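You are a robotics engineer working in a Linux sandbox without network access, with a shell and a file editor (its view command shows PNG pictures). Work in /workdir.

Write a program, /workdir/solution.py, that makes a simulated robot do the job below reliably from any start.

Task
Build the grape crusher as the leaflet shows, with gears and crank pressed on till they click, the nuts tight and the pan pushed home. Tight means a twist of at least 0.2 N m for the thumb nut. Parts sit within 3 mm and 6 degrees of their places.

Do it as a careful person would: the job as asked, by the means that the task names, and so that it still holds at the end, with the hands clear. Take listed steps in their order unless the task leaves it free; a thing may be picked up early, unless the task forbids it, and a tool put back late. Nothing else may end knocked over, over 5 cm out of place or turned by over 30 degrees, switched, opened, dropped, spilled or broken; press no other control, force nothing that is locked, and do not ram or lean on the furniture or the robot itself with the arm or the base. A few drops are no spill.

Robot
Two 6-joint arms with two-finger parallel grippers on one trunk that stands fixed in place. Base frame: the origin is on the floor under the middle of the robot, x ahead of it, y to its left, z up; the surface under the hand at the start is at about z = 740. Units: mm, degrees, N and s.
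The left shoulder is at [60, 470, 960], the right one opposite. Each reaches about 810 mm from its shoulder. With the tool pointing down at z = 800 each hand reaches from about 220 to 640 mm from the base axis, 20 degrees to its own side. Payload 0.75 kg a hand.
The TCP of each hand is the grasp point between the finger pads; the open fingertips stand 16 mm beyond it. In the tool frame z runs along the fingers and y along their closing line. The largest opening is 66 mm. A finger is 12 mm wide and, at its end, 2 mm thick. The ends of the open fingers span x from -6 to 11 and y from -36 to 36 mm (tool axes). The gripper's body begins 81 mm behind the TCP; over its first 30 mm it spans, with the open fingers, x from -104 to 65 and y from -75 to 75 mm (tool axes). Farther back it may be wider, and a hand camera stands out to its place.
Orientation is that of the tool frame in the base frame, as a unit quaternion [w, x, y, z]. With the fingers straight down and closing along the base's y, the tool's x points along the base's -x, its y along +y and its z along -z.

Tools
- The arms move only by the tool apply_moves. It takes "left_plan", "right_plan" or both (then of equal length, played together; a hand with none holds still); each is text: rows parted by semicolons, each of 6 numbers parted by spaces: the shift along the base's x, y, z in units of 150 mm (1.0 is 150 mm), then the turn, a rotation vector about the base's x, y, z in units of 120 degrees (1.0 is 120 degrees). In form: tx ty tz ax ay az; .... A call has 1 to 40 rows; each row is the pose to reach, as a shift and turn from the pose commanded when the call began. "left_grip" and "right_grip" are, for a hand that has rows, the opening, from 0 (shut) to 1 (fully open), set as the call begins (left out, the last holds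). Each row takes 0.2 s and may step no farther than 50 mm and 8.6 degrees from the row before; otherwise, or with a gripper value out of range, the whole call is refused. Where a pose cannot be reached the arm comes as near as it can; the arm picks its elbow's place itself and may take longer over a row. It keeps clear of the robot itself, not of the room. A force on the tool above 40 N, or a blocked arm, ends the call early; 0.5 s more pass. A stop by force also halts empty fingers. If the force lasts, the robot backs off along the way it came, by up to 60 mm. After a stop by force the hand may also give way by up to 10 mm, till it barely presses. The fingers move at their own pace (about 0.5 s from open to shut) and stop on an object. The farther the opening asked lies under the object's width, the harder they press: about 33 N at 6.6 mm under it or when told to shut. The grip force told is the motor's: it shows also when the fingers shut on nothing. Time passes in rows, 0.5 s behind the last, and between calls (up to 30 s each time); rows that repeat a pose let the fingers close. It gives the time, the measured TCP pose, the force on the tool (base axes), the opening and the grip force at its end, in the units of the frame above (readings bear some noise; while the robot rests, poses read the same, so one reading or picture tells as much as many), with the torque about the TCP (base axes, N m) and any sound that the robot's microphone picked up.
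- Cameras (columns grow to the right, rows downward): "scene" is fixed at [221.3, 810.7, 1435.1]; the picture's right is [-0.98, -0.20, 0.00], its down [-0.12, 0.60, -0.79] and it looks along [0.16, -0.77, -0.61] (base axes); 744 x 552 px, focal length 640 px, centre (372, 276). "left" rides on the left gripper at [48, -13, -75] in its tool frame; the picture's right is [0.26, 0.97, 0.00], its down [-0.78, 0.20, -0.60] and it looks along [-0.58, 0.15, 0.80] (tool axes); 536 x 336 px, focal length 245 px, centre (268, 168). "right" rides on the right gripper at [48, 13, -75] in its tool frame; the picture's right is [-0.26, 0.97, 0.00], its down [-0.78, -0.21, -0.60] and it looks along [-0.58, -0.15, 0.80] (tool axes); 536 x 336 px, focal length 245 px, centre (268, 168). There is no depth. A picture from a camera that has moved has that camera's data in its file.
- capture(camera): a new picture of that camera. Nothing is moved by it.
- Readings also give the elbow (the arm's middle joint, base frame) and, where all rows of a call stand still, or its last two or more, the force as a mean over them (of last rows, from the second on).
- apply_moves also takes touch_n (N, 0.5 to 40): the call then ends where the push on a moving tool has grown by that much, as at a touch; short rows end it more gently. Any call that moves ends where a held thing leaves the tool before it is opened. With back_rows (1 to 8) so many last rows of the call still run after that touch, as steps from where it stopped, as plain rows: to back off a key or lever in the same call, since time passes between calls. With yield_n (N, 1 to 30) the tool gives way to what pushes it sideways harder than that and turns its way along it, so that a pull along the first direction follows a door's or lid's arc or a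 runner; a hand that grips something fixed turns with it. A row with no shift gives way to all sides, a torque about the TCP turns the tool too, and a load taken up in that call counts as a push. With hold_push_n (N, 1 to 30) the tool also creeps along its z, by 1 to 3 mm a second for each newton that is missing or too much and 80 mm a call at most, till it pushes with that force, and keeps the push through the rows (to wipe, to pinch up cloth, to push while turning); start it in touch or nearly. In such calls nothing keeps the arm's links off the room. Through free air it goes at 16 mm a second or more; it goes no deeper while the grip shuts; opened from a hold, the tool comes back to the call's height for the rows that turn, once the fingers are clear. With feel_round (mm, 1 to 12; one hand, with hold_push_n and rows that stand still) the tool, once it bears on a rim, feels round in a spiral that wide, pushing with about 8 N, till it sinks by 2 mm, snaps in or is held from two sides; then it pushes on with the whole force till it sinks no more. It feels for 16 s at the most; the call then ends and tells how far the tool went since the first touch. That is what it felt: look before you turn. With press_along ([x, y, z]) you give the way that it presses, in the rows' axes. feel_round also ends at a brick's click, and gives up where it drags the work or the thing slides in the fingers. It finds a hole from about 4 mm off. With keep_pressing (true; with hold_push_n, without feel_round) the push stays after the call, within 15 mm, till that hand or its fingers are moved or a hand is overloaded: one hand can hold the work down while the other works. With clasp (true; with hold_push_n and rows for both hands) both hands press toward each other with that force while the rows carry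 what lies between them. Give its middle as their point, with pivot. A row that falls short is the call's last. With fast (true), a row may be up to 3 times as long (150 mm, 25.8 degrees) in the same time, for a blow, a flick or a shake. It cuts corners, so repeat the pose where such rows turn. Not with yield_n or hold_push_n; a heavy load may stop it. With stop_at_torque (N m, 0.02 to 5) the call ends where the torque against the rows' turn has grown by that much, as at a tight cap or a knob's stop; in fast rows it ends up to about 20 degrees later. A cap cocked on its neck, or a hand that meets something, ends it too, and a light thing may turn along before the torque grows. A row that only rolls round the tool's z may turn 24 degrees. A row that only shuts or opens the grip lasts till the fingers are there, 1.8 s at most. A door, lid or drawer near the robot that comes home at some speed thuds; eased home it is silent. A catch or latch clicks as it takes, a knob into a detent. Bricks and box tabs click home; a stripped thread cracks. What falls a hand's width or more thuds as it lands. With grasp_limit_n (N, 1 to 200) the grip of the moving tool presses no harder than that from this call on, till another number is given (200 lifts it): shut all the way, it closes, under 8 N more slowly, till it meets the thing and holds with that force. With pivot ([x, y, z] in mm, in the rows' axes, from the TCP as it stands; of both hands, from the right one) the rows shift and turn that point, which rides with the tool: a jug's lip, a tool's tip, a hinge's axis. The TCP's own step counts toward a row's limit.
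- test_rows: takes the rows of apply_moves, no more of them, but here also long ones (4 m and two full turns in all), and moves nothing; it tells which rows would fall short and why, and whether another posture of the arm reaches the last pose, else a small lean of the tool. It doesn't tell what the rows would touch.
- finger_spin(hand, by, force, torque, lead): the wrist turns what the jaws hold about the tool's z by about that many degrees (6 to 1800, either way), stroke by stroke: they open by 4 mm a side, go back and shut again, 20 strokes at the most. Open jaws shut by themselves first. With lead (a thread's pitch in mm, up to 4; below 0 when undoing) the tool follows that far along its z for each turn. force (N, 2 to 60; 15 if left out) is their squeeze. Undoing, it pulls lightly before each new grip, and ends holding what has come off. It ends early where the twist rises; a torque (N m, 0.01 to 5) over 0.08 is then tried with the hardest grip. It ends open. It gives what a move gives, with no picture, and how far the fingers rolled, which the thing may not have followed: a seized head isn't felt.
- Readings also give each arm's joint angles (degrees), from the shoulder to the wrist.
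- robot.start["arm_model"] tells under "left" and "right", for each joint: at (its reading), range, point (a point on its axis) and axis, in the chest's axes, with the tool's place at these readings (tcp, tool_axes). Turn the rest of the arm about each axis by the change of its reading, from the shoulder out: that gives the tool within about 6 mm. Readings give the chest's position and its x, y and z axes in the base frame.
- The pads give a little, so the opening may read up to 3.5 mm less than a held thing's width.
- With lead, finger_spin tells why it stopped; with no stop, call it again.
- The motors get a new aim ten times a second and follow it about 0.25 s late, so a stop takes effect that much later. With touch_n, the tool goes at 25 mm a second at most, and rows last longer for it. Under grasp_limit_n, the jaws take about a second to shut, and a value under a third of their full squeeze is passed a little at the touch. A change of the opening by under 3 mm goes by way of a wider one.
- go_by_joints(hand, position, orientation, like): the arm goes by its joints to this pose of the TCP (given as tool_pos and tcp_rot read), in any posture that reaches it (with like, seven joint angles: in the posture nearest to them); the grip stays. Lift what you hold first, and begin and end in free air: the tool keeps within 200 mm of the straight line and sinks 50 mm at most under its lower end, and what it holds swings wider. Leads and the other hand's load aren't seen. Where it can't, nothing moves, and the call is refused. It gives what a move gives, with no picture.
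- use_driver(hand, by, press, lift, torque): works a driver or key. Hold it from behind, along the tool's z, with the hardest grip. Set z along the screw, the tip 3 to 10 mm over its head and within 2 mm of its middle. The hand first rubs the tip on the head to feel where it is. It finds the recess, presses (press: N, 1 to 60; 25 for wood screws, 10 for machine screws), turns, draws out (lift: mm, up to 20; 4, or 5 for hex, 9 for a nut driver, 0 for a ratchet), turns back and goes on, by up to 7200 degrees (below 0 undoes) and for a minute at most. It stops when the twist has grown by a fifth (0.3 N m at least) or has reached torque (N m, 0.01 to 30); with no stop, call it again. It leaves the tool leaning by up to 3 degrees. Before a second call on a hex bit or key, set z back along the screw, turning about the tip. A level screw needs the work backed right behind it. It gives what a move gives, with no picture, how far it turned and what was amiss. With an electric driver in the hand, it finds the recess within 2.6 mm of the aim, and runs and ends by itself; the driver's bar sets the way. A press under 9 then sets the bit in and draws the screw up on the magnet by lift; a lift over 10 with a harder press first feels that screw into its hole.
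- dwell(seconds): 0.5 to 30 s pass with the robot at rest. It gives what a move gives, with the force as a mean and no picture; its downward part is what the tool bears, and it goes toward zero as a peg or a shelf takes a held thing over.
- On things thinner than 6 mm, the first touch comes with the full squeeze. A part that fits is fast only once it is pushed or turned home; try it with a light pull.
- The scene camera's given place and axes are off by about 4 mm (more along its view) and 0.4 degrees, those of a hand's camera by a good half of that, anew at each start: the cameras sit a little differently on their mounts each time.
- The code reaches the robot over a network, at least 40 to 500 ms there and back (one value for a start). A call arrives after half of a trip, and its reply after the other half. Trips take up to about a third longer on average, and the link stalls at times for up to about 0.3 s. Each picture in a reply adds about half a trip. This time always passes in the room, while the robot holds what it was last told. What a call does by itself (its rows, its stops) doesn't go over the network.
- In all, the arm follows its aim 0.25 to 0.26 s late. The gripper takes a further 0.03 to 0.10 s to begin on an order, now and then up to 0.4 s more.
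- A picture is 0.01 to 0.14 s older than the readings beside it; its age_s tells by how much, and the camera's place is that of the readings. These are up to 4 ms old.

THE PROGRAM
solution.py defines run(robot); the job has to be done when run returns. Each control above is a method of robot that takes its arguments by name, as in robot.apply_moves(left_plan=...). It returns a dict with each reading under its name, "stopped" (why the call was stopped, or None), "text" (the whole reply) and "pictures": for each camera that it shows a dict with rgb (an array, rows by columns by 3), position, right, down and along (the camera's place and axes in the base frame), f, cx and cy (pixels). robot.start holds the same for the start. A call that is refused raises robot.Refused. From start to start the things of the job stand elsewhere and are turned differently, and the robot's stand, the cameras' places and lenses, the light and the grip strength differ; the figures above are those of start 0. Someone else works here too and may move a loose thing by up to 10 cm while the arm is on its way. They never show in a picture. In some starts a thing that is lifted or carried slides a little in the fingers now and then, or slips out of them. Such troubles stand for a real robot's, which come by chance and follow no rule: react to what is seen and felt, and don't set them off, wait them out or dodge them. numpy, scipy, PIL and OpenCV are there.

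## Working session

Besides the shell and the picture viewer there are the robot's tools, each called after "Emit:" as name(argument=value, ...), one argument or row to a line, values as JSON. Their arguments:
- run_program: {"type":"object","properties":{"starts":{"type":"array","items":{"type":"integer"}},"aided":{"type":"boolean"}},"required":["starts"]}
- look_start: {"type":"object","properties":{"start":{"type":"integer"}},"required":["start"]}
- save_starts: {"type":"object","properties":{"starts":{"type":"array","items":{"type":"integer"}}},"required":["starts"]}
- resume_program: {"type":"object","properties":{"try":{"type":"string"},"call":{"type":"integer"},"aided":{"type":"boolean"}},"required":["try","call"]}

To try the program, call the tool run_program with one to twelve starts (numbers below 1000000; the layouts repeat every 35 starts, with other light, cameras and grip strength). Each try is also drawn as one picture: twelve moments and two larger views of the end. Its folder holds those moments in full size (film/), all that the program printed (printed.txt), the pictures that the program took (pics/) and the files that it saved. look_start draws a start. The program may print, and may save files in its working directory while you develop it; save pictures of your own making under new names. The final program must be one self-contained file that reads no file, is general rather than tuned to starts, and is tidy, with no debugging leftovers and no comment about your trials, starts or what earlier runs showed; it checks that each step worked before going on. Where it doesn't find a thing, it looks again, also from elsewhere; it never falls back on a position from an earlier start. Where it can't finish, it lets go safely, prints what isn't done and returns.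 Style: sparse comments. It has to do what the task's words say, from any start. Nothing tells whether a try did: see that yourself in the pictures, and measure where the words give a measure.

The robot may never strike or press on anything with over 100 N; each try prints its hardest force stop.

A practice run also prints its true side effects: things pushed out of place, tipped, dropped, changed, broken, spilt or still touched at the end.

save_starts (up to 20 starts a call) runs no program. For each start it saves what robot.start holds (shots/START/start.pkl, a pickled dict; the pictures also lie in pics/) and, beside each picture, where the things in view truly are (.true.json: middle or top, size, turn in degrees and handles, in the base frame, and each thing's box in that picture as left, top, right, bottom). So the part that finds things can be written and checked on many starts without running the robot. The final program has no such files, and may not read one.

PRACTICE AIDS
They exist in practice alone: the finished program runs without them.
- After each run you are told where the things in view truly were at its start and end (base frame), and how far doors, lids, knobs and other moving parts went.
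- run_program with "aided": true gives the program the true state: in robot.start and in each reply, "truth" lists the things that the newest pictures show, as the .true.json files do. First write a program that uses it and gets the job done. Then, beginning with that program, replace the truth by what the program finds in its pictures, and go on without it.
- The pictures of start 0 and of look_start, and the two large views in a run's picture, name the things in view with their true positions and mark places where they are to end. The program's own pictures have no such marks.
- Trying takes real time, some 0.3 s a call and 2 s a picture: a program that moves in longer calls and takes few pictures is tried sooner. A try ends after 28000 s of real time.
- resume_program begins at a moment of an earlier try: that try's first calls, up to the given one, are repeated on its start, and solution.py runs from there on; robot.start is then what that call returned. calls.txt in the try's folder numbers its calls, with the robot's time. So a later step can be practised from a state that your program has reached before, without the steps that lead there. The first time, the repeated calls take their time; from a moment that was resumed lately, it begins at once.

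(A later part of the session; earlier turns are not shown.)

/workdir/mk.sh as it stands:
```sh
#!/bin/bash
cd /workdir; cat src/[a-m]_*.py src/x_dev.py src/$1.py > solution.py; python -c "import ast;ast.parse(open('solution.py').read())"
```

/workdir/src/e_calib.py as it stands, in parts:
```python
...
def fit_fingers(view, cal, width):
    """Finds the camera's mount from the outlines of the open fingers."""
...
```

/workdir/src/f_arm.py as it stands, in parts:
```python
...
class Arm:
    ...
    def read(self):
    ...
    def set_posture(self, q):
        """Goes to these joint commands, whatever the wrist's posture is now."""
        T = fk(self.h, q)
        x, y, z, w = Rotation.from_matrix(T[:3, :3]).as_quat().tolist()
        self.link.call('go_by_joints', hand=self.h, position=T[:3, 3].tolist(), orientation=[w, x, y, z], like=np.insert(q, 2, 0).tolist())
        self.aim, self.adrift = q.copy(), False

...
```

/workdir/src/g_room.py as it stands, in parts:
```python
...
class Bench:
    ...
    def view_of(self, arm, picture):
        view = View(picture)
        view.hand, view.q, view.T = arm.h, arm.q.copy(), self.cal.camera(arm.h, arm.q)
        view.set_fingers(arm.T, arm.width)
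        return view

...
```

```bash
cd /workdir && cat src/l_fit.py src/m_build.py src/x_dev.py src/t8.py src/t9.py
```

```text
# ---------------------------------------------------------------- putting parts in

POKES = np.array([leaning(a, tilt, roll) for tilt in range(0, 81, 10) for a in (range(-180, 180, 15) if tilt else (0,)) for roll in range(0, 360, 30)])


class Fitter(Handler):
    """Lines parts up with the frame by sight and pushes them home. Places are in the frame's coordinates."""

    def frame_in(self, view, hidden=()):
        T, doubt = self.cal.expect(view, 'frame')
        fit = locate(view, FRAME, T, doubt + spread(0.4, 1.5), self.around(self.frame) + list(hidden))
        return fit.T if fit.support > 0.5 else T

    def sight(self, arm):
        """Where the frame is, and how the part lies in the hand, from one picture."""
        view = self.snap(arm)
        self.see_hold(arm, view)
        return self.frame_in(view, [(arm.held.shape, arm.T @ arm.hold)])

    def line_up(self, arm, local, lead, way, turn=1.3):
        """Brings the held part to a pose, from farther out along its way; lead is the point of it that matters most."""
        F = self.sight(arm)
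        arm.inside = -way
        for n in range(4):
            T, point = F @ local @ inv(arm.hold), put(arm.hold, lead)
            askew = norm(gap(T, arm.T)[:3])
            say('    line_up', n, 'miss', put(T, point) - put(arm.T, point), 'turn', gap(T, arm.T)[:3])
            if n and askew < turn:
                break
            if arm.follow(arm.line(shifted(T, -way * (4 - n)))):
                raise Trouble('a %s met something on its way' % arm.held.kind)
            F = self.sight(arm) if n == 0 else F
        arm.settle(T, point, 0.6, way, 3, 9)
        return F

    def press(self, arm, way, force, seconds=1.0, **options):
        stop = arm.send([arm.aim] * round(seconds * 5), free=False, hold_push_n=force, press_along=list(way), **options)
        arm.aim, arm.adrift = arm.q.copy(), True
        return stop

    def seat(self, arm, local, lead, way, depth, force=6, bottom=True, turn=1.3):
        """Slides the held part in along a way from where it could first touch, feeling round where it sticks."""
        F = self.line_up(arm, shifted(local, -way * (depth + 5)), lead, way, turn)
        point, goal, way = put(arm.hold, lead), put(F @ local, lead), F[:3, :3] @ way

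        def short():
            return (goal - put(arm.T, point)) @ way

        arm.shift(goal - way * (depth + 1.5), point, way)
        say('    seat at entry', gap(inv(F) @ arm.T @ arm.hold, local), arm.force)
        if bottom:
            self.press(arm, way, force, 1 + depth / 16)
        else:
            for _ in range(3):
                if short() > 0.5:
                    arm.shift(goal + way * 0.5, point, way, free=False)
        say('    seat pressed', gap(inv(F) @ arm.T @ arm.hold, local), arm.force, float(short()))
        for _ in range(2):
            if short() > 2:
                self.press(arm, way, max(force, 8), feel_round=3)
                say('    seat felt', gap(inv(F) @ arm.T @ arm.hold, local), arm.force, float(short()))
        if short() > 2.5:
            raise Trouble('a %s does not go in' % arm.held.kind)
        return F

    def found_at(self, thing, view, local, rises=(0,), way=Z):
        """A built part's pose by a picture; it may stand out along a way."""
        F, others = self.frame_in(view, [(thing.shape, thing.T)]), self.around(thing)
        guesses = [F @ shifted(local, way * d) for d in rises]
        guesses = rank(thing.shape, [view], guesses, np.zeros((1, 3)), 2, others)[:3]
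        fit = max((Fit(thing.shape, [view], T, spread(3, 1.2), others=others) for T in guesses), key=lambda f: f.support)
        say('    found', thing.kind, float(fit.support), int(fit.size), gap(inv(F) @ fit.T, local))
        return inv(F) @ fit.T if fit.support > 0.5 else None

    def poke(self, points, way, distance, force, thing):
        """Pushes a part along with the shut fingertips, till one of these points of it is where it belongs."""
        F, others, options = self.frame.T, self.around(thing), []
        way = F[:3, :3] @ way
        tips = np.vstack([put(L, FINGER.solids[0][:4]) for L in jaws(0)])
        weights = np.exp(POKES.transpose(0, 2, 1) @ way @ tips.T)
        touch = weights @ tips / weights.sum(1, keepdims=True)
        for arm, (k, point) in itertools.product(self.arms.values(), enumerate(points)):
            T = np.array([pose(R, put(F, point) - R @ p) for R, p in zip(POKES, touch)])
            cost = self.reach_costs(arm.h, T, -way * (distance + 12)) + (np.degrees(np.arccos(POKES[:, :, 2] @ way)) / 45) ** 2
            options += [(c + 0.2 * k + 0.3 * (np.abs(arm.q - PARKED).max() < 8), arm, U, p) for c, U, p in zip(cost, T, touch) if np.isfinite(c)]
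        best = (np.inf,)
        for cost, arm, T, tip in sorted(options, key=lambda o: o[0]):
            if cost < best[0]:
                before, room = shifted(T, -way * (distance + 4)), self.room(arm.h, T, 0, others)
                if room > 0.5:
                    room = min(room, self.room(arm.h, before, 0, others), self.room(arm.h, before, 0, [(thing.shape, thing.T)]) + 3)
                best = min(best, (cost + 4 * (1 - room / 8) ** 2 if room > 0.5 else np.inf, arm, T, tip, room), key=lambda b: b[0])
        if not np.isfinite(best[0]):
            raise Trouble('no finger can push a %s' % thing.kind)
        _, arm, T, tip, room = best
        say('    poke plan', arm.h, float(best[0]), float(room), T[:3, 2], put(inv(F) @ T, tip))
        self.travel(arm, shifted(T, -way * (distance + 8) - T[:3, 2] * 15), 0)
        seen = self.frame_in(self.snap(arm))
        T, arm.inside = seen @ inv(F) @ T, -way
        arm.follow(arm.line(shifted(T, -way * (distance + 6))))
        arm.shift(put(T, tip) - way * (distance + 1.5), tip, way)
        if distance > 30:
            arm.follow(arm.line(shifted(T, -way * 5), 5), free=False)
        self.press(arm, way, force, 2.4)
        short = (put(T, tip) - put(arm.T, tip)) @ way
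        say('    poke', arm.h, put(inv(seen) @ arm.T, tip), arm.force, float(short))
        self.draw_back(arm, -way * min(distance + 6, 24) - arm.T[:3, 2] * 25)
        return arm, short

    def goal(self, local, way, cost=0.0):
        return Station(self.frame.T @ local, self.frame.T[:3, :3] @ way, cost, 'goal')

    def offer(self, thing, goals, farther=10 * Z):
        """Brings a part near the way in to one of its goals; returns the arm and the goal in the frame's coordinates."""
        F = self.frame.T
        leave = self.fetch(thing, goals)
        self.travel(leave.arm, shifted(leave.T, leave.station.way + farther))
        return leave.arm, inv(F) @ leave.part

    def leave_at(self, arm, local):
        self.let_go(arm, self.frame.T @ local, 'built', 'frame')
        return self.snap(arm)


# ---------------------------------------------------------------- the leaflet's steps

class Builder(Fitter):
    def pick(self, kind, goals):
        """The part of a kind that is easiest to get to its goal."""
        things = [t for t in self.things if t.kind == kind and t.state != 'built']
        if len(things) > 1:
            things.sort(key=lambda t: min(self.plan(t, goals)[1], 9) + norm(t.T[:3, 3] - goals[0].T[:3, 3]) / 300 - 99 * (t.state == 'held'))
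        return things[0]

    def clear_way(self, zone, *kept):
        """Moves the loose parts out of a box in front of the frame."""
        zone = Shape([zone], 30), self.frame.T
        for thing in self.things:
            if thing.state != 'fixed' and thing.kind in COUNT and thing not in kept and (thing.state == 'held' or apart(thing.shape, thing.T, *zone, 1) < 1):
                self.put_aside(thing, [zone])

    def put_pan(self):
        pan = self.pick('pan', [])
        if pan.state != 'held':
            self.clear_way(box(-205, -56, -62, 62, 0, 80), pan)
        arm, local = self.offer(pan, [self.goal(at(-60, 0, 33), -54 * X)], 16 * Z - 6 * X)
        F = self.line_up(arm, shifted(local, -54 * X), 50 * X, X)
        if arm.follow(arm.line(F @ local @ inv(arm.hold), 5), free=False):
            raise Trouble('the pan does not go in')
        arm.shift(arm.T[:3, 3] - 1.5 * Z, free=False)
        self.let_go(arm, self.frame.T @ at(-60, 0, 30.6), 'loose', 'frame')
        arm, short = self.poke([[-79.6, 0, 31]], X, 54, 12, pan)
        pan.local, pan.state = at(-6, 0, 30.6), 'built'
        self.found_at(pan, self.snap(arm), pan.local, range(0, 30, 2), -X)

    def put_block(self, x, y):
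        home = at(x, y, 95.3)
        goals = [self.goal(home, 34 * Z), self.goal(shifted(home, 24.5 * Z), 11 * Z, 3)]
        block = self.pick('block', goals)
        arm, local = self.offer(block, goals)
        deep = local[2, 3] < 100
        self.seat(arm, shifted(local, 0 * Z if deep else -1 * Z), -8 * Z, -Z, 28 if deep else 4.5, bottom=deep)
        found = self.found_at(block, self.leave_at(arm, home), home, range(0, 27, 2))
        if found is not None and found[2, 3] > 97.5:
            block.local = found
            points = [[x + dx, y + dy, 94.4] for dx in (-2, -5, -7.5) for dy in (0, 2.5, -2.5)]
            arm, short = self.poke(points, -Z, found[2, 3] - 95.3 + 8, 6, block)
            block.local = home
            self.found_at(block, self.snap(arm), home, range(0, 27, 2))

    def put_roller(self, kind, y):
        home = at(0, y, 99.5)
        roller = self.pick(kind, [])
        arm, local = self.offer(roller, [self.goal(shifted(home, d * Z), (38 - d) * Z, d / 5) for d in (0, 3, 6, 9, 12)], 6 * Z)
        self.seat(arm, local, np.zeros(3), -Z, 130 - local[2, 3])
        self.found_at(roller, self.leave_at(arm, home), home, range(0, 20, 2))

    def put_bar(self, x):
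        home = at(x, 0, 114.5)
        goals = [self.goal(home @ pose(rot(Y, -r), r / 8 * Z), 34 * Z, r / 2) for r in (0, 4, 8)]
        bar = self.pick('bar', goals)
        arm, local = self.offer(bar, goals)
        self.seat(arm, local, np.zeros(3), -Z, 27, turn=0.6)
        self.found_at(bar, self.leave_at(arm, home), home, range(0, 30, 2))

    def put_gear(self, kind, y, phases):
        gear = self.pick(kind, [])
        depth = 10 if y > 0 else 30.2
        arm, local = self.offer(gear, [self.goal(pose(rot(X, a), [-65.7, y, 99.5]), -(depth + 7) * X) for a in phases], -8 * X)
        self.seat(arm, local, 5 * X, X, depth, 15)
        found = self.found_at(gear, self.leave_at(arm, local), local, range(0, 10, 2), -X)
        gear.local = local if found is None else found

    def put_hopper(self):
        home = at(0, 0, 123.5)
        hopper = self.pick('hopper', [])
        arm, local = self.offer(hopper, [self.goal(home, 26 * Z)])
        self.seat(arm, local, np.zeros(3), -Z, 18.5, turn=0.6)
        self.found_at(hopper, self.leave_at(arm, home), home, range(0, 22, 2))

    def put_crank(self):
        crank = self.pick('crank', [])
        arm, local = self.offer(crank, [self.goal(pose(rot(X, a), [-80.3, -21, 99.5]), -27 * X, (a / 60) ** 2) for a in range(-48, 49, 12)], -8 * X)
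        self.seat(arm, local, 9 * X, X, 19.4, 15)
        self.found_at(crank, self.leave_at(arm, local), local, range(0, 20, 2), -X)

    def steps(self):
        def mesh():
            first = next(t for t in self.things if t.kind == 'yellow gear').local
            return [15 - math.degrees(math.atan2(first[2, 1], first[1, 1]))]

        return ([('pan', self.put_pan)]
                + [('block%d' % n, lambda p=p: self.put_block(*p)) for n, p in enumerate(itertools.product((50, -50), (21, -21)))]
                + [('short', lambda: self.put_roller('short roller', 21)), ('long', lambda: self.put_roller('long roller', -21))]
                + [('bar0', lambda: self.put_bar(50)), ('bar1', lambda: self.put_bar(-50))]
                + [('yellow', lambda: self.put_gear('yellow gear', 21, range(0, 30, 6))), ('red', lambda: self.put_gear('red gear', -21, mesh()))]
                + [('hopper', self.put_hopper), ('crank', self.put_crank)])

import pickle, time as _time
_LOG = open('log.txt', 'w')
def say(*a):
    _LOG.write(' '.join(np.array2string(np.asarray(x), precision=2, suppress_small=True) if isinstance(x, np.ndarray) else '%.2f' % x if isinstance(x, float) else str(x) for x in a) + '\n'); _LOG.flush()
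_N = [0]
TRUTH = {}
_snap, _call = Bench.view_of, Link.call
def _view_of(self, arm, picture):
    v = _snap(self, arm, picture); v.n = _N[0]; _N[0] += 1
    pickle.dump(dict(pic={k: picture[k] for k in ('position', 'right', 'down', 'along', 'f', 'cx', 'cy')}, rgb=cv2.imencode('.png', v.rgb[..., ::-1])[1], hand=arm.h, q=arm.q, width=arm.width, x=self.cal.x.copy(), base=dict(self.cal.base),
        things=[(t.kind, t.state, t.T) for t in self.things], hold=(arm.held.kind, arm.hold) if arm.held else None, time=self.link.last['time'], truth=self.link.truth), open('v%03d.pkl' % v.n, 'wb'))
    say('  view', v.n, arm.h, 't', float(self.link.last['time']), 'call', self.link.n)
    return v
Bench.view_of = _view_of
Link.n, Link.truth = 0, None
def _linkcall(self, name, **k):
    r = _call(self, name, **k); self.n += 1
    if 'truth' in r: self.truth = r['truth']
    if r.get('stopped'): say('  STOP', name, r['stopped'][:150])
    for line in r['text'].split('\n'):
        if 'out of reach' in line or 'sound' in line or 'click' in line or 'thud' in line: say('  TEXT', self.n, line[:250])
    return r
Link.call = _linkcall
_add = Calibration.add
def _caladd(self, view, name, fit):
    T = self.expect(view, name)[0]; _add(self, view, name, fit)
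    say('    cal', name, 'sup', float(fit.support), 'size', int(fit.size), 'strain', float(fit.strain), gap(fit.T, T))
Calibration.add = _caladd

def _trace(cls, name, show=None):
    f = getattr(cls, name)
    def g(self, *a, **k):
        t0 = _time.time()
        try: r = f(self, *a, **k)
        except Trouble as e:
            say('  !', name, e); raise
        if show: say(' ', name, *show(self, r, *a), '(%.1fs cpu-wall)' % (_time.time() - t0) if _time.time() - t0 > 3 and name == 'plan' else '')
        return r
    setattr(cls, name, g)
def _leg(g): return '%s:%s/w%d/lean%d' % (g.station.role, g.arm.h[0], g.width, angle(g.T[:3, 2], -Z))
_trace(Planner, 'plan', lambda s, r, t, *a: (t.kind, t.state, t.T[:3, 3], float(r[1]), [(_leg(a), _leg(b)) for a, b in r[0] or []]))
_trace(Seeker, 'inspect', lambda s, r, k, T, *a: (k, T[:3, 3], '->', *((r.kind, r.T[:3, 3], r.T[2, :3], float(r.merit), float(r.support)) if r else ())))
_trace(Handler, 'close_on', lambda s, r, arm, t, T, w: (t.kind, 'width', arm.width, 'of', w, 'miss', gap(arm.T, T), arm.force))

_see = Handler.see_hold
def _see_hold(self, arm, view):
    H = arm.hold
    try: fit = _see(self, arm, view)
    except Trouble as e:
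        say('  ! see_hold', e); raise
    say('    hold', arm.held.kind, 'sup', float(fit.support), 'size', int(fit.size), 'change', gap(arm.hold, H), 'width', arm.width) if fit.support < 0.65 or np.abs(gap(arm.hold, H)).max() > 1.3 else 0; return fit
Handler.see_hold = _see_hold
_fin = Fitter.frame_in
def _frame_in(self, view, *a):
    F = _fin(self, view, *a); say('    frame', gap(F, self.frame.T)) if np.abs(gap(F, self.frame.T)).max() > 1.5 or np.abs(gap(F, self.frame.T)).max() < 1e-6 else 0; return F
Fitter.frame_in = _frame_in
for _n in ('set_down', 'regain'): _trace(Handler, _n, lambda s, r, *a: ('done t', float(s.link.last['time'])))
def checkpoint(b, name):
    say('== checkpoint', name, 'call', b.link.n, 't', float(b.link.last['time']))
    st = dict(cal=(b.cal.x, b.cal.cov, b.cal.seen, b.cal.base), wood=b.wood, wall=b.wall, n=b.link.n,
              things=[{k: v for k, v in t.__dict__.items() if k not in ('cal', 'shape')} for t in b.things],
              arms={h: {k: (b.things.index(v) if k == 'held' and v else v) for k, v in a.__dict__.items() if k not in ('cal', 'link', 'dice')} for h, a in b.arms.items()})
    pickle.dump(st, open('ck_%s.pkl' % name, 'wb'))
    pickle.dump(st['cal'], open('cal.pkl', 'wb'))
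def restore(b, st):
    b.cal.x, b.cal.cov, b.cal.seen, b.cal.base = st['cal']; b.wood, b.wall, b.views = st['wood'], st['wall'], []
    for d in st['things']:
        t = b.add(d['kind'], {**SHAPES, **FIXTURES, 'leaflet': LEAFLET}[d['kind']], d['local']); t.__dict__.update(d)
    b.frame = [t for t in b.things if t.kind == 'frame'][0]
    for h, d in st['arms'].items():
        b.arms[h].__dict__.update(d)
        if d['held'] is not None: b.arms[h].held = b.things[d['held']]
        b.arms[h].read()
    b.link.n = st['n']
#--
_MOVES = open('moves.pkl', 'wb')
_send = Arm.send
def _armsend(self, aims, grip=None, free=True, **k):
    q0, a0, band = self.q.copy(), self.aim.copy(), self.band(self.q)
    r = _send(self, aims, grip, free, **k)
    pickle.dump(dict(h=self.h, q0=q0, a0=a0, q=self.q, aim=self.aim, aims=aims, F=self.force, M=self.torque, free=free, k=k, stop=r, held=self.held and self.held.kind, band=band, n=self.link.n, adrift=self.adrift, width=self.width), _MOVES); _MOVES.flush()
    return r
Arm.send = _armsend

def run(robot):
    import traceback
    b = Builder(robot)
    if 'STATE' in globals():
        import base64; restore(b, pickle.loads(base64.b64decode(STATE)))
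    else:
        b.take_stock()
        checkpoint(b, 'stock')
    steps = b.steps()
    names = [n for n, _ in steps]
    for name, step in steps[names.index(AFTER) + 1 if globals().get('AFTER') in names else 0:]:
        if name in globals().get('SKIP', ()): continue
        for k in range(4):
            try:
                if k: b.regain()
                step(); break
            except Trouble as e:
                say('TROUBLE', name, e)
            except Exception:
                say('CRASH', traceback.format_exc()); return
        else:
            say('GAVE UP', name); return
        checkpoint(b, name)
        if name == globals().get('UNTIL'): return

def run(robot):
    b = Builder(robot)
    for h, arm in b.arms.items():
        fit_fingers(b.view_of(arm, b.link.last['pictures'][h]), b.cal, arm.width); arm.set_posture(arm.q)
    b.views, b.wood = [], {}
    b.find_frame()
    rng = np.random.default_rng(0)
    F = b.frame.T
    for h, spot, az, tilt in (('right', [-75, -70, 9], 20, 35), ('left', [-75, 70, 9], -30, 35), ('right', [0, -88, 115], 40, 20)):
        arm = b.arms[h]
        R = leaning(az, tilt, 0)
        T = pose(R, put(F, spot) - R @ TIP)
        b.travel(arm, shifted(T, 25 * Z), 0)
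        arm.follow(arm.line(shifted(T, 6 * Z)))
        for k in range(6):
            arm.send([arm.aim + rng.normal(size=6) * 0.08] * 3, free=False)
        for k in range(9):
            arm.send([ik(h, shifted(fk(h, arm.aim), -1.6 * Z))] * 3, free=False)
            say(h, k, put(inv(F) @ arm.T, TIP), arm.force, arm.aim - arm.q)
        for k in range(9):
            arm.send([ik(h, shifted(fk(h, arm.aim), 1.6 * Z))] * 3, free=False)
            say(h, k, put(inv(F) @ arm.T, TIP), arm.force, arm.aim - arm.q)
        arm.follow(arm.line(shifted(T, 30 * Z)), free=False)
```

```bash
cd /workdir && python - <<'E'
import re
s=open('src/t9.py').read()
s=s.replace("""        fit_fingers(b.view_of(arm, b.link.last['pictures'][h]), b.cal, arm.width); arm.set_posture(arm.q)
""","""        fit_fingers(b.view_of(arm, b.link.last['pictures'][h]), b.cal, arm.width)
    for arm in b.arms.values(): arm.set_posture(arm.q)
""")
open('src/t9.py','w').write(s)
E
./mk.sh t9; cat tools/lg.sh; tools/lg.sh runs/021_start14 long | cut -c1-200 | head -120
```

```text
#!/bin/bash
# lg.sh dir [from-checkpoint]
sed -n "/== checkpoint ${2:-stock}/,\$p" /workdir/runs/$1/log.txt | grep -v "^  view\|    cal " | cut -c1-${W:-230}sed: can't read /workdir/runs/runs/021_start14/log.txt: No such file or directory
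```

Emit:
run_program(
  starts=[9,14],
  aided=true,
)

```text
start 9: the program ran to its end; ended at 188 s after 101 calls; force stops 0; side effects: none; picture: runs/023_start9/film.png
truly, at the start (base frame, mm): mash pan middle [363.0, 454.0, 773.0], turned -3.0 degrees; bearing block middle [291.0, 40.0, 748.0], turned -92.0 degrees; bearing block middle [398.0, -54.0, 748.0], turned -119.0 degrees; bearing block middle [373.0, 136.0, 748.0], turned 26.0 degrees; bearing block middle [533.0, 130.0, 748.0], turned -22.0 degrees; short shaft roller middle [454.0, -194.0, 776.0], turned -90.0 degrees; long shaft roller middle [444.0, -264.0, 776.0], turned -90.0 degrees; clamp bar middle [649.0, -172.0, 749.0], turned -90.0 degrees; clamp bar middle [559.0, -468.0, 749.0], turned -20.0 degrees; hopper middle [587.0, 362.0, 776.0], turned -103.0 degrees; gear middle [502.0, -330.0, 795.0], turned -90.0 degrees; gear middle [502.0, -394.0, 795.0], turned -90.0 degrees; crank middle [413.0, 254.0, 798.0], turned -97.0 degrees; thumb nut middle [697.0, -256.0, 748.0], turned 110.0 degrees; thumb nut middle [316.0, -375.0, 748.0], turned 0.0 degrees; thumb nut middle [301.0, -188.0, 748.0], turned -58.0 degrees
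truly, at the end (base frame, mm): mash pan middle [363.0, 454.0, 773.0], turned -3.0 degrees; bearing block middle [291.0, 40.0, 748.0], turned -92.0 degrees; bearing block middle [398.0, -54.0, 748.0], turned -119.0 degrees; bearing block middle [373.0, 136.0, 748.0], turned 26.0 degrees; bearing block middle [533.0, 130.0, 748.0], turned -22.0 degrees; short shaft roller middle [454.0, -194.0, 776.0], turned -90.0 degrees; long shaft roller middle [444.0, -264.0, 776.0], turned -90.0 degrees; clamp bar middle [649.0, -172.0, 749.0], turned -90.0 degrees; clamp bar middle [559.0, -468.0, 749.0], turned -20.0 degrees; hopper middle [587.0, 362.0, 776.0], turned -103.0 degrees; gear middle [502.0, -330.0, 795.0], turned -90.0 degrees; gear middle [502.0, -394.0, 795.0], turned -90.0 degrees; crank middle [413.0, 254.0, 798.0], turned -97.0 degrees; thumb nut middle [697.0, -256.0, 748.0], turned 110.0 degrees; thumb nut middle [316.0, -375.0, 748.0], turned 0.0 degrees; thumb nut middle [301.0, -188.0, 748.0], turned -58.0 degrees

start 14: the program ran to its end; ended at 167 s after 100 calls; force stops 0; side effects: none; picture: runs/023_start14/film.png
truly, at the start (base frame, mm): mash pan middle [410.0, 359.0, 773.0], turned -89.0 degrees; bearing block middle [444.0, 443.0, 748.0], turned -16.0 degrees; bearing block middle [348.0, 112.0, 748.0], turned -169.0 degrees; bearing block middle [596.0, 209.0, 759.0], turned -98.0 degrees; bearing block middle [406.0, 111.0, 748.0], turned -1.0 degrees; short shaft roller middle [467.0, -220.0, 776.0], turned -91.0 degrees; long shaft roller middle [456.0, -289.0, 776.0], turned -91.0 degrees; clamp bar middle [589.0, -320.0, 760.0], turned -91.0 degrees; clamp bar middle [693.0, -300.0, 750.0], turned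 155.0 degrees; hopper middle [653.0, 336.0, 774.0], turned 148.0 degrees; gear middle [513.0, -356.0, 795.0], turned -91.0 degrees; gear middle [512.0, -420.0, 795.0], turned -91.0 degrees; crank middle [410.0, 192.0, 798.0], turned -89.0 degrees; thumb nut middle [321.0, -257.0, 748.0], turned 90.0 degrees; thumb nut middle [304.0, -316.0, 748.0], turned 81.0 degrees; thumb nut middle [336.0, -465.0, 748.0], turned 31.0 degrees
truly, at the end (base frame, mm): mash pan middle [410.0, 359.0, 773.0], turned -89.0 degrees; bearing block middle [348.0, 112.0, 748.0], turned -169.0 degrees; bearing block middle [596.0, 209.0, 759.0], turned -98.0 degrees; bearing block middle [406.0, 111.0, 748.0], turned -1.0 degrees; short shaft roller middle [467.0, -220.0, 776.0], turned -91.0 degrees; long shaft roller middle [456.0, -289.0, 776.0], turned -91.0 degrees; clamp bar middle [589.0, -320.0, 760.0], turned -91.0 degrees; clamp bar middle [693.0, -300.0, 750.0], turned 155.0 degrees; hopper middle [653.0, 336.0, 774.0], turned 148.0 degrees; gear middle [513.0, -356.0, 795.0], turned -91.0 degrees; gear middle [512.0, -420.0, 795.0], turned -91.0 degrees; crank middle [410.0, 192.0, 798.0], turned -89.0 degrees; thumb nut middle [304.0, -316.0, 748.0], turned 81.0 degrees; thumb nut middle [336.0, -465.0, 748.0], turned 31.0 degrees; thumb nut middle [572.0, -463.0, 751.0], turned -18.0 degrees; crusher frame middle [515.0, 0.0, 811.0], turned -90.0 degrees
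```

```bash
cd /workdir && grep -v "view\|cal " runs/023_start9/log.txt | cut -c1-160; W=190 tools/lg.sh 021_start14 long | head -130
```

```text
right 0 [-76.77 -64.9   15.94] [-1.8 -1.4  1.6] [ 0.05 -0.45 -0.67 -0.64 -0.01  0.54]
right 1 [-76.44 -64.21  15.42] [ 0.  -1.2  2.4] [ 0.05 -0.37 -0.66 -0.45  0.09  0.83]
right 2 [-76.57 -64.51  13.39] [-1.6 -1.7  3.2] [ 0.05 -0.41 -0.66 -0.49  0.03  0.99]
right 3 [-76.08 -64.07  13.39] [-1.3 -2.5  4.7] [ 0.05 -0.26 -0.64 -0.41  0.02  0.84]
right 4 [-75.8  -63.57  13.36] [-3.2 -4.9  6.3] [ 0.05 -0.09 -0.64 -0.43  0.03  0.93]
right 5 [-75.38 -63.04  13.4 ] [-4.6 -4.9  7.9] [ 0.05  0.06 -0.59 -0.52 -0.    1.02]
right 6 [-74.74 -62.32  13.35] [-4.1 -4.2  9.7] [ 0.03  0.15 -0.49 -0.41 -0.06  1.12]
right 7 [-74.25 -61.89  13.36] [-3.  -3.8  9.5] [ 0.04  0.3  -0.46 -0.39 -0.1   0.91]
right 8 [-73.68 -61.52  13.44] [-5.9 -5.  11.7] [ 0.04  0.45 -0.41 -0.44 -0.18  1.03]
right 0 [-73.57 -61.34  13.45] [-2.9 -3.6 10.2] [ 0.06  0.23 -0.37 -0.09  0.01  0.63]
right 1 [-73.49 -61.42  13.45] [-4.2 -4.2  8.9] [ 0.07 -0.   -0.26 -0.03  0.03  0.22]
right 2 [-73.5  -61.4   13.45] [-1.9 -2.2  7.1] [ 0.08 -0.21 -0.24  0.28  0.16 -0.02]
right 3 [-73.72 -61.4   13.5 ] [ 1.7 -0.2  4.1] [ 0.12 -0.39 -0.18  0.    0.3   0.43]
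right 4 [-73.77 -61.56  13.54] [0.5 0.2 3.4] [ 0.16 -0.59 -0.06 -0.35  0.33  0.65]
right 5 [-73.98 -61.64  13.5 ] [1.4 2.1 2.6] [ 0.16 -0.78 -0.04 -0.24  0.42  0.47]
right 6 [-74.44 -62.18  13.42] [1.6 1.2 1. ] [ 0.15 -0.94 -0.03 -0.38  0.37  0.56]
right 7 [-74.62 -62.54  13.41] [0.9 1.7 0.9] [ 0.16 -1.13  0.01 -0.37  0.36  0.54]
right 8 [-75.08 -62.95  13.58] [2.5 3.1 0.3] [ 0.13 -1.27  0.   -0.38  0.3   0.5 ]
left 0 [-74.52  68.27  15.14] [-2.8  4.6  6.5] [ 0.06 -0.03 -0.7   0.4  -0.06 -0.39]
left 1 [-74.17  67.99  15.09] [-3.6  4.3  8. ] [ 0.04  0.12 -0.63  0.15 -0.24  0.07]
left 2 [-73.61  67.34  15.2 ] [-3.4  4.4  9.7] [ 0.03  0.27 -0.62  0.46 -0.2   0.15]
left 3 [-72.63  66.17  14.91] [-4.6  5.7 10.8] [ 0.04  0.28 -0.37  0.23 -0.22  0.42]
left 4 [-72.3   65.63  14.93] [-3.8  5.2 10.9] [ 0.04  0.44 -0.38  0.27 -0.2   0.38]
left 5 [-71.66  65.13  15.14] [-4.1  6.1 12.9] [ 0.05  0.61 -0.37  0.5  -0.19  0.1 ]
left 6 [-71.31  64.89  15.17] [-5.3  7.  15.3] [ 0.07  0.78 -0.28 -0.34 -0.35  0.63]
left 7 [-70.38  63.91  15.19] [-6.1  6.3 16.2] [ 0.04  0.84 -0.06 -0.47 -0.5   0.77]
left 8 [-69.92  63.12  15.1 ] [-4.8  6.  17. ] [ 0.05  0.97 -0.11  0.1  -0.31  0.32]
left 0 [-69.82  63.22  15.1 ] [-6.6  6.9 16.1] [ 0.06  0.74  0.02  0.15 -0.32 -0.2 ]
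left 1 [-69.74  63.12  15.24] [-4.5  5.1 13.6] [ 0.08  0.52  0.14  0.05 -0.25  0.01]
left 2 [-69.72  63.07  15.23] [-3.1  3.4 10.8] [ 0.1   0.28  0.26 -0.04 -0.19 -0.01]
left 3 [-69.79  63.2   15.18] [-2.2  1.5  9.5] [ 0.09  0.07  0.29  0.38 -0.11 -0.51]
left 4 [-69.89  63.24  15.26] [ 1.8 -0.7  5.7] [ 0.11 -0.13  0.35  0.32 -0.02 -0.47]
left 5 [-70.28  63.35  15.24] [ 2.  -1.6  4.1] [ 0.11 -0.31  0.37  0.25  0.07 -0.32]
left 6 [-70.58  63.47  15.13] [ 1.8 -1.8  4.2] [ 0.11 -0.51  0.4   0.35  0.16 -0.47]
left 7 [-70.71  64.12  15.26] [ 1.1 -2.5  4.3] [ 0.11 -0.68  0.49  0.01 -0.03 -0.23]
left 8 [-70.96  64.21  15.22] [ 3.5 -3.3  3.4] [ 0.09 -0.88  0.49  0.47  0.06 -0.74]
right 0 [  0.68 -90.79 116.16] [ 0.3 -1.6  9.4] [ 0.22 -0.52  0.1   0.09 -0.54  0.18]
right 1 [  1.08 -90.62 116.21] [-0.6 -2.7 10.8] [ 0.21 -0.38  0.12  0.18 -0.51  0.17]
right 2 [  1.24 -90.71 116.21] [-0.7 -3.1 11.2] [ 0.22 -0.22  0.13  0.21 -0.58  0.05]
right 3 [  1.47 -90.72 116.16] [-0.4 -2.  12.2] [ 0.24  0.02 -0.07  0.18 -0.37  0.1 ]
right 4 [  1.52 -90.75 116.14] [-4.5 -4.7 11.9] [ 0.25  0.14  0.01  0.19 -0.54  0.1 ]
right 5 [  1.85 -90.63 116.35] [-3.3 -3.6 12.9] [ 0.25  0.25  0.13  0.22 -0.67  0.09]
right 6 [  2.62 -90.57 116.28] [-3.1 -3.  15.3] [ 0.3   0.38  0.14  0.18 -0.57  0.05]
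right 7 [  2.62 -90.56 116.27] [-4.3 -4.7 15. ] [ 0.3   0.5   0.23  0.19 -0.76  0.05]
right 8 [  2.84 -90.55 116.3 ] [-5.6 -5.8 15.3] [ 0.31  0.62  0.3   0.22 -0.89  0.04]
right 0 [  2.85 -90.54 116.28] [-5.8 -6.  13.8] [ 0.31  0.53  0.16  0.21 -0.62  0.04]
right 1 [  2.84 -90.53 116.29] [-5.  -4.8 13.4] [ 0.3   0.42  0.04  0.23 -0.4   0.02]
right 2 [  2.84 -90.53 116.38] [-5.5 -4.2 11.9] [ 0.3   0.32 -0.08  0.22 -0.18  0.02]
right 3 [  2.83 -90.54 116.4 ] [-4.1 -4.5 10.5] [ 0.3   0.21 -0.18  0.22  0.02  0.03]
right 4 [  2.78 -90.51 116.4 ] [-3.5 -3.4  8.6] [ 0.29  0.1  -0.29  0.22  0.22  0.03]
right 5 [  2.71 -90.74 116.48] [-2.  -2.1  4.4] [ 0.32 -0.01 -0.37  0.18  0.33  0.06]
right 6 [  2.4  -91.1  116.26] [-1.3 -1.4  4.4] [ 0.31 -0.12 -0.5   0.24  0.44  0.05]
right 7 [  1.61 -92.08 115.73] [-1.2 -2.6  4.1] [ 0.33 -0.24 -0.6   0.24  0.29  0.12]
right 8 [  1.13 -92.48 115.48] [ 0.5 -0.4  2.7] [ 0.32 -0.35 -0.72  0.26  0.32  0.11]
== checkpoint long call 293 t 574.30
  plan bar loose [ 590.48 -314.29  759.63] 2.90 [('start:r/w14/lean47', 'goal:r/w14/lean47')] 
  plan bar loose [ 694.37 -293.51  750.19] inf [] 
  inspect ('bar',) [ 590.48 -314.29  759.63] -> bar [ 591.19 -314.39  758.53] [0.04 0.   1.  ] 0.54 0.72 
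  plan bar loose [ 591.19 -314.39  758.53] 3.39 [('start:r/w14/lean48', 'goal:r/w14/lean47')] 
  close_on bar width 12.60 of 14 miss [-0.09 -0.36 -0.25 -0.01  2.01 -0.78] [-0.6 -1.1  1.5] 
    hold bar sup 0.84 size 612 change [ 1.49  0.24  1.63 -0.33 -0.58  0.08] width 12.60
  plan bar held [ 589.47 -313.55  757.51] 1.04 [('start:r/w14/lean47', 'goal:r/w14/lean47')] 
    hold bar sup 0.86 size 605 change [ 0.03 -0.05  0.76  1.54  0.46 -1.24] width 12.60
    line_up 0 miss [  0.15  -1.15 -15.6 ] turn [ 0.11 -0.05  0.64]
    line_up 1 miss [0.35 1.67 0.11] turn [-0.14 -0.48  0.16]
    seat at entry [ 0.44  0.17 -0.55  0.72  0.89 31.01] [4.  2.  0.3]
    seat pressed [ 1.49 -0.59 -0.68  2.06  2.6  28.2 ] [ 1.2 -1.5  6.1] 28.20
  STOP apply_moves stopped in row 5 (right hand): it sank and bears again, or is held from two sides; the commanded pose is now the measured one
    seat felt [ 5.22 -0.85 -0.17 -1.28  0.09  5.73] [-2.5 -1.6  1. ] 5.73
    seat felt [ 8.4  -1.91 -1.8   0.35  1.    7.98] [10.2  4.6  6.7] 7.98
TROUBLE bar0 a bar does not go in
    hold bar sup 0.84 size 628 change [ 0.49 -3.9  -1.59 -2.31 -1.34  2.03] width 12.70
  regain done t 644.10 
  plan bar held [ 589.47 -313.55  757.51] 1.25 [('start:r/w14/lean51', 'goal:r/w14/lean51')] 
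  plan bar loose [ 694.37 -293.51  750.19] inf [] 
  plan bar held [ 589.47 -313.55  757.51] 1.25 [('start:r/w14/lean51', 'goal:r/w14/lean51')] 
    hold bar sup 0.83 size 674 change [ 0.47 -3.72  0.23 -2.62 -0.16  0.44] width 12.70
    line_up 0 miss [  1.76  -1.37 -19.28] turn [ 2.76 -0.26 -0.75]
    hold bar sup 0.83 size 572 change [ 0.16  2.41  0.69  1.87  0.18 -0.09] width 12.70
    frame [-0.18 -0.07 -0.19 -0.82 -1.75  0.48]
    line_up 1 miss [-2.11 -1.33 -6.98] turn [-2.39 -0.58  0.18]
    line_up 2 miss [ 0.28 -0.33 -1.93] turn [-0.27 -0.29  0.17]
    seat at entry [ 0.28 -0.59 -0.26 -1.01  0.4  25.96] [4.9 1.5 0.4]
    seat pressed [ 1.32 -1.73 -0.2  -0.15  1.64  8.02] [-0.2 -1.3  5.9] 8.02
  STOP apply_moves stopped in row 5 (right hand): it sank and bears again, or is held from two sides; the commanded pose is now the measured one
    seat felt [ 2.68 -1.74  0.03 -0.68  0.24  2.86] [-2.9 -0.2  0.1] 2.86
    seat felt [ 2.   -0.24 -0.62 -0.09  0.62  1.02] [-8.2 -8.9 13. ] 1.02
    found bar 0.87 593 [-0.24  0.19  0.03  1.03 -0.27 -0.57]
== checkpoint bar0 call 337 t 686.50
  inspect ('bar',) [ 694.37 -293.51  750.19] -> bar [ 694.8  -293.28  748.07] [-0.01  0.03  1.  ] 0.61 0.84 
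  plan bar loose [ 694.8  -293.28  748.07] 2.36 [('start:r/w14/lean34', 'goal:r/w14/lean36')] 
  close_on bar width 12.80 of 14 miss [ 0.32 -0.63 -0.27  1.61  0.66 -0.49] [0.1 0.1 1.3] 
    hold bar sup 0.88 size 702 change [ 2.46 -1.63  1.57  0.87 -0.2  -1.3 ] width 12.80
  plan bar held [ 693.06 -293.64  747.44] 2.24 [('start:r/w14/lean37', 'goal:r/w14/lean38')] 
    hold bar sup 0.89 size 723 change [-0.26  3.32  0.84  0.47  0.07 -0.48] width 12.80
    line_up 0 miss [ -0.95  -2.51 -16.43] turn [-3.78 -0.17  0.42]
    line_up 1 miss [ 1.53  0.78 -4.41] turn [-0.08 -0.39  0.07]
    seat at entry [ 0.41  0.09 -0.06 -0.15  1.7  29.43] [2.6 1.8 2.6]
    seat pressed [ 1.15 -0.58 -0.04  1.05  3.63 27.63] [-1.8 -3.2  8.6] 27.63
  STOP apply_moves stopped in row 5 (right hand): it sank and bears again, or is held from two sides; the commanded pose is now the measured one
    seat felt [ 5.77 -0.46 -0.13 -1.12 -0.86  7.66] [-2.9 -2.2  1. ] 7.66
    seat felt [ 7.49  0.28  0.63 -0.58 -0.69  7.37] [-4.1  1.4 10. ] 7.37
TROUBLE bar1 a bar does not go in
    hold bar sup 0.90 size 726 change [-0.74 -1.95  1.3   0.22 -0.08 -0.29] width 12.90
  regain done t 758.80 
  plan bar held [ 693.06 -293.64  747.44] 2.39 [('start:r/w14/lean36', 'goal:r/w14/lean36')] 
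    hold bar sup 0.89 size 530 change [ 0.22 -2.27 -0.77 -0.6  -0.04  0.75] width 12.80
    line_up 0 miss [ 26.52 -18.46 -12.72] turn [ 2.47 -0.84 -4.12]
    hold bar sup 0.90 size 719 change [-0.14  2.5   0.5   0.55  0.07 -0.77] width 12.80
    line_up 1 miss [ 3.55 -3.56 -4.16] turn [-2.87 -0.5   0.07]
    line_up 2 miss [ 1.44  0.23 -1.82] turn [0.03 0.07 0.06]
    seat at entry [ 0.26 -0.17  0.04  0.47  2.11 31.14] [-3.8 -3.7  2.7]
    seat pressed [ 0.79 -0.74  0.3   3.09  3.77 27.11] [-4.5 -3.5  7.4] 27.11
  STOP apply_moves stopped in row 5 (right hand): it sank and bears again, or is held from two sides; the commanded pose is now the measured one
    seat felt [ 0.58 -0.66  0.04  5.29  1.55 18.2 ] [ 3.2  2.9 -0.3] 18.20
    seat felt [ 2.   -1.79  2.1   3.57  6.84 13.34] [-3.1 -0.7  5.4] 13.34
TROUBLE bar1 a bar does not go in
    hold bar sup 0.73 size 699 change [ 1.3  -0.97 -2.55  3.06  0.26 -3.66] width 12.90
  regain done t 800.40 
  plan bar held [ 693.06 -293.64  747.44] inf [] 
  plan bar held [ 693.06 -293.64  747.44] 6.33 [('start:r/w14/lean37', 'air:r/w14/lean37'), ('air:l/w14/lean36', 'goal:l/w14/lean36')] 
    hold bar sup 0.91 size 782 change [ 0.02  9.13  0.36 -4.76 -0.27  5.42] width 12.90
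  set_down done t 805.10 
  plan bar held [ 693.06 -293.64  747.44] 1.00 [('start:r/w14/lean27', 'goal:r/w14/lean28')] 
    hold bar sup 0.89 size 802 change [-0.27  1.8   0.29  0.35  0.1  -1.58] width 12.90
    line_up 0 miss [  1.03  -1.86 -18.4 ] turn [-1.73  0.19 -0.13]
    frame [ 0.15  0.18 -0.3   0.85 -1.51 -0.47]
    line_up 1 miss [ 1.33 -1.91 -7.39] turn [-0.54  0.34  0.08]
    line_up 2 miss [ 0.67 -0.45  0.95] turn [ 0.29 -0.11 -0.09]
    seat at entry [-0.23  0.07 -0.09  0.37 -0.44 29.07] [4.2 4.1 1.6]
    seat pressed [ 0.38 -0.53 -0.06  1.27  0.63 26.84] [3.6 3.2 6.6] 26.84
  STOP apply_moves stopped in row 5 (right hand): it sank and bears again, or is held from two sides; the commanded pose is now the measured one
    seat felt [ 4.36 -0.84 -0.22 -2.35 -2.09  0.66] [-2.8 -2.1  0.5] 0.66
    found bar 0.87 872 [-0.14  0.42 -0.13 -0.98 -0.74 -0.1 ]
== checkpoint bar1 call 394 t 826.70
  plan yellow gear loose [ 514.64 -352.22  795.3 ] 2.23 [('start:r/w45/lean42', 'goal:r/w45/lean40')] 
  close_on yellow gear width 44.30 of 45.40 miss [ 0.13 -0.09  0.15 -0.22  0.34 -0.1 ] [-0.4  0.7  0.6] 
  plan yellow gear held [ 513.85 -352.03  795.41] 1.47 [('start:r/w45/lean41', 'goal:r/w45/lean40')] 
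    hold yellow gear sup 0.78 size 593 change [-1.94  1.06 -2.13 -1.74  0.05  2.09] width 44.10
    frame [ 0.07 -0.13 -0.51 -0.29 -1.73 -1.1 ]
    line_up 0 miss [ 7.98 -1.24 -0.78] turn [ 2.79  1.57 -1.  ]
    frame [ 0.29 -0.31 -0.54 -0.37 -1.67 -0.63]
    line_up 1 miss [3.39 1.13 2.14] turn [ 1.12 -0.35  0.33]
    seat at entry [  0.07   0.05  -0.28 -11.72  -0.01  -1.11] [1.5 4.1 0. ]
    seat pressed [ 0.12  1.52  0.9  -8.93 12.67 -6.57] [-16.5 -11.7   2.4] 8.94
    seat felt [-0.39  2.2   3.44 -8.73 12.7  -2.27] [-20.8  -8.7  -0.3] 8.75
    seat felt [-0.74  1.97  2.72 -7.47 12.3   2.13] [-18.7  -9.8   0.4] 7.47
TROUBLE yellow a yellow gear does not go in
  regain done t 895.60 
  plan yellow gear held [ 513.85 -352.03  795.41] 1.18 [('start:r/w45/lean39', 'goal:r/w45/lean38')] 
    frame [ 0.13 -0.47 -0.66  1.21 -1.92 -0.51]
    line_up 0 miss [33.08 -6.68 13.32] turn [ 1.95 -1.87 -1.93]
    line_up 1 miss [ 8.17 -1.49  4.19] turn [ 0.34 -0.18 -0.55]
    seat at entry [ -0.25  -0.08   0.46 -12.16  -1.09  -1.38] [2.1 2.9 0.2]
    seat pressed [-0.61  1.3   1.74 -8.89 11.09 -6.29] [-17.6 -14.    2.1] 8.90
    seat felt [ 0.03  1.57  3.52 -8.86 13.17 -9.19] [-9.4  5.9  2.4] 8.87
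    seat felt [  3.69   2.26   4.24  -5.06  13.97 -14.84] [-8.6  7.7 -1.6] 5.08
TROUBLE yellow a yellow gear does not go in
    hold yellow gear sup 0.76 size 581 change [-0.42 21.51  0.11  0.87  0.03 -1.12] width 44.10
  regain done t 943.50 
  plan yellow gear held [ 513.85 -352.03  795.41] inf [] 
CRASH Traceback (most recent call last):
  File "solution.py", line 2102, in run
    step(); break
    ~~~~^^
  File "solution.py", line 2009, in <lambda>
    + [('yellow', lambda: self.put_gear('yellow gear', 21, range(0, 30, 6))), ('red', lambda: self.put_gear('red gear', -21, mesh()))]
                          ~~~~~~~~~~~~~^^^^^^^^^^^^^^^^^^^^^^^^^^^^^^^^^^^^
  File "solution.py", line 1982, in put_gear
    arm, local = self.offer(gear, [self.goal(pose(rot(X, a), [-65.7, y, 99.5]), -(depth + 7) * X) for a in phases], -8 * X)
                 ~~~~~~~~~~^^^^^^^^^^^^^^^^^^^^^^^^^^^^^^^^^^^^^^^^^^^^^^^^^^^^^^^^^^^^^^^^^^^^^^^^^^^^^^^^^^^^^^^^^^^^^^^^
  File "solution.py", line 1909, in offer
    leave = self.fetch(thing, goals)
  File "solution.py", line 1762, in fetch
    legs, price = self.plan(thing, goals, self.stopovers(thing, avoid))
                                          ~~~~~~~~~~~~~~^^^^^^^^^^^^^^
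  File "solution.py", line 1513, in stopovers
    sides = [(up, period) for up, period in SIDES_UP[thing.kind][:4 if thing.kind == 'block' else 3 if thing.kind == 'nut' else 1]]
                                            ~~~~~~~~^^^^^^^^^^^^
KeyError: 'yellow gear'
```

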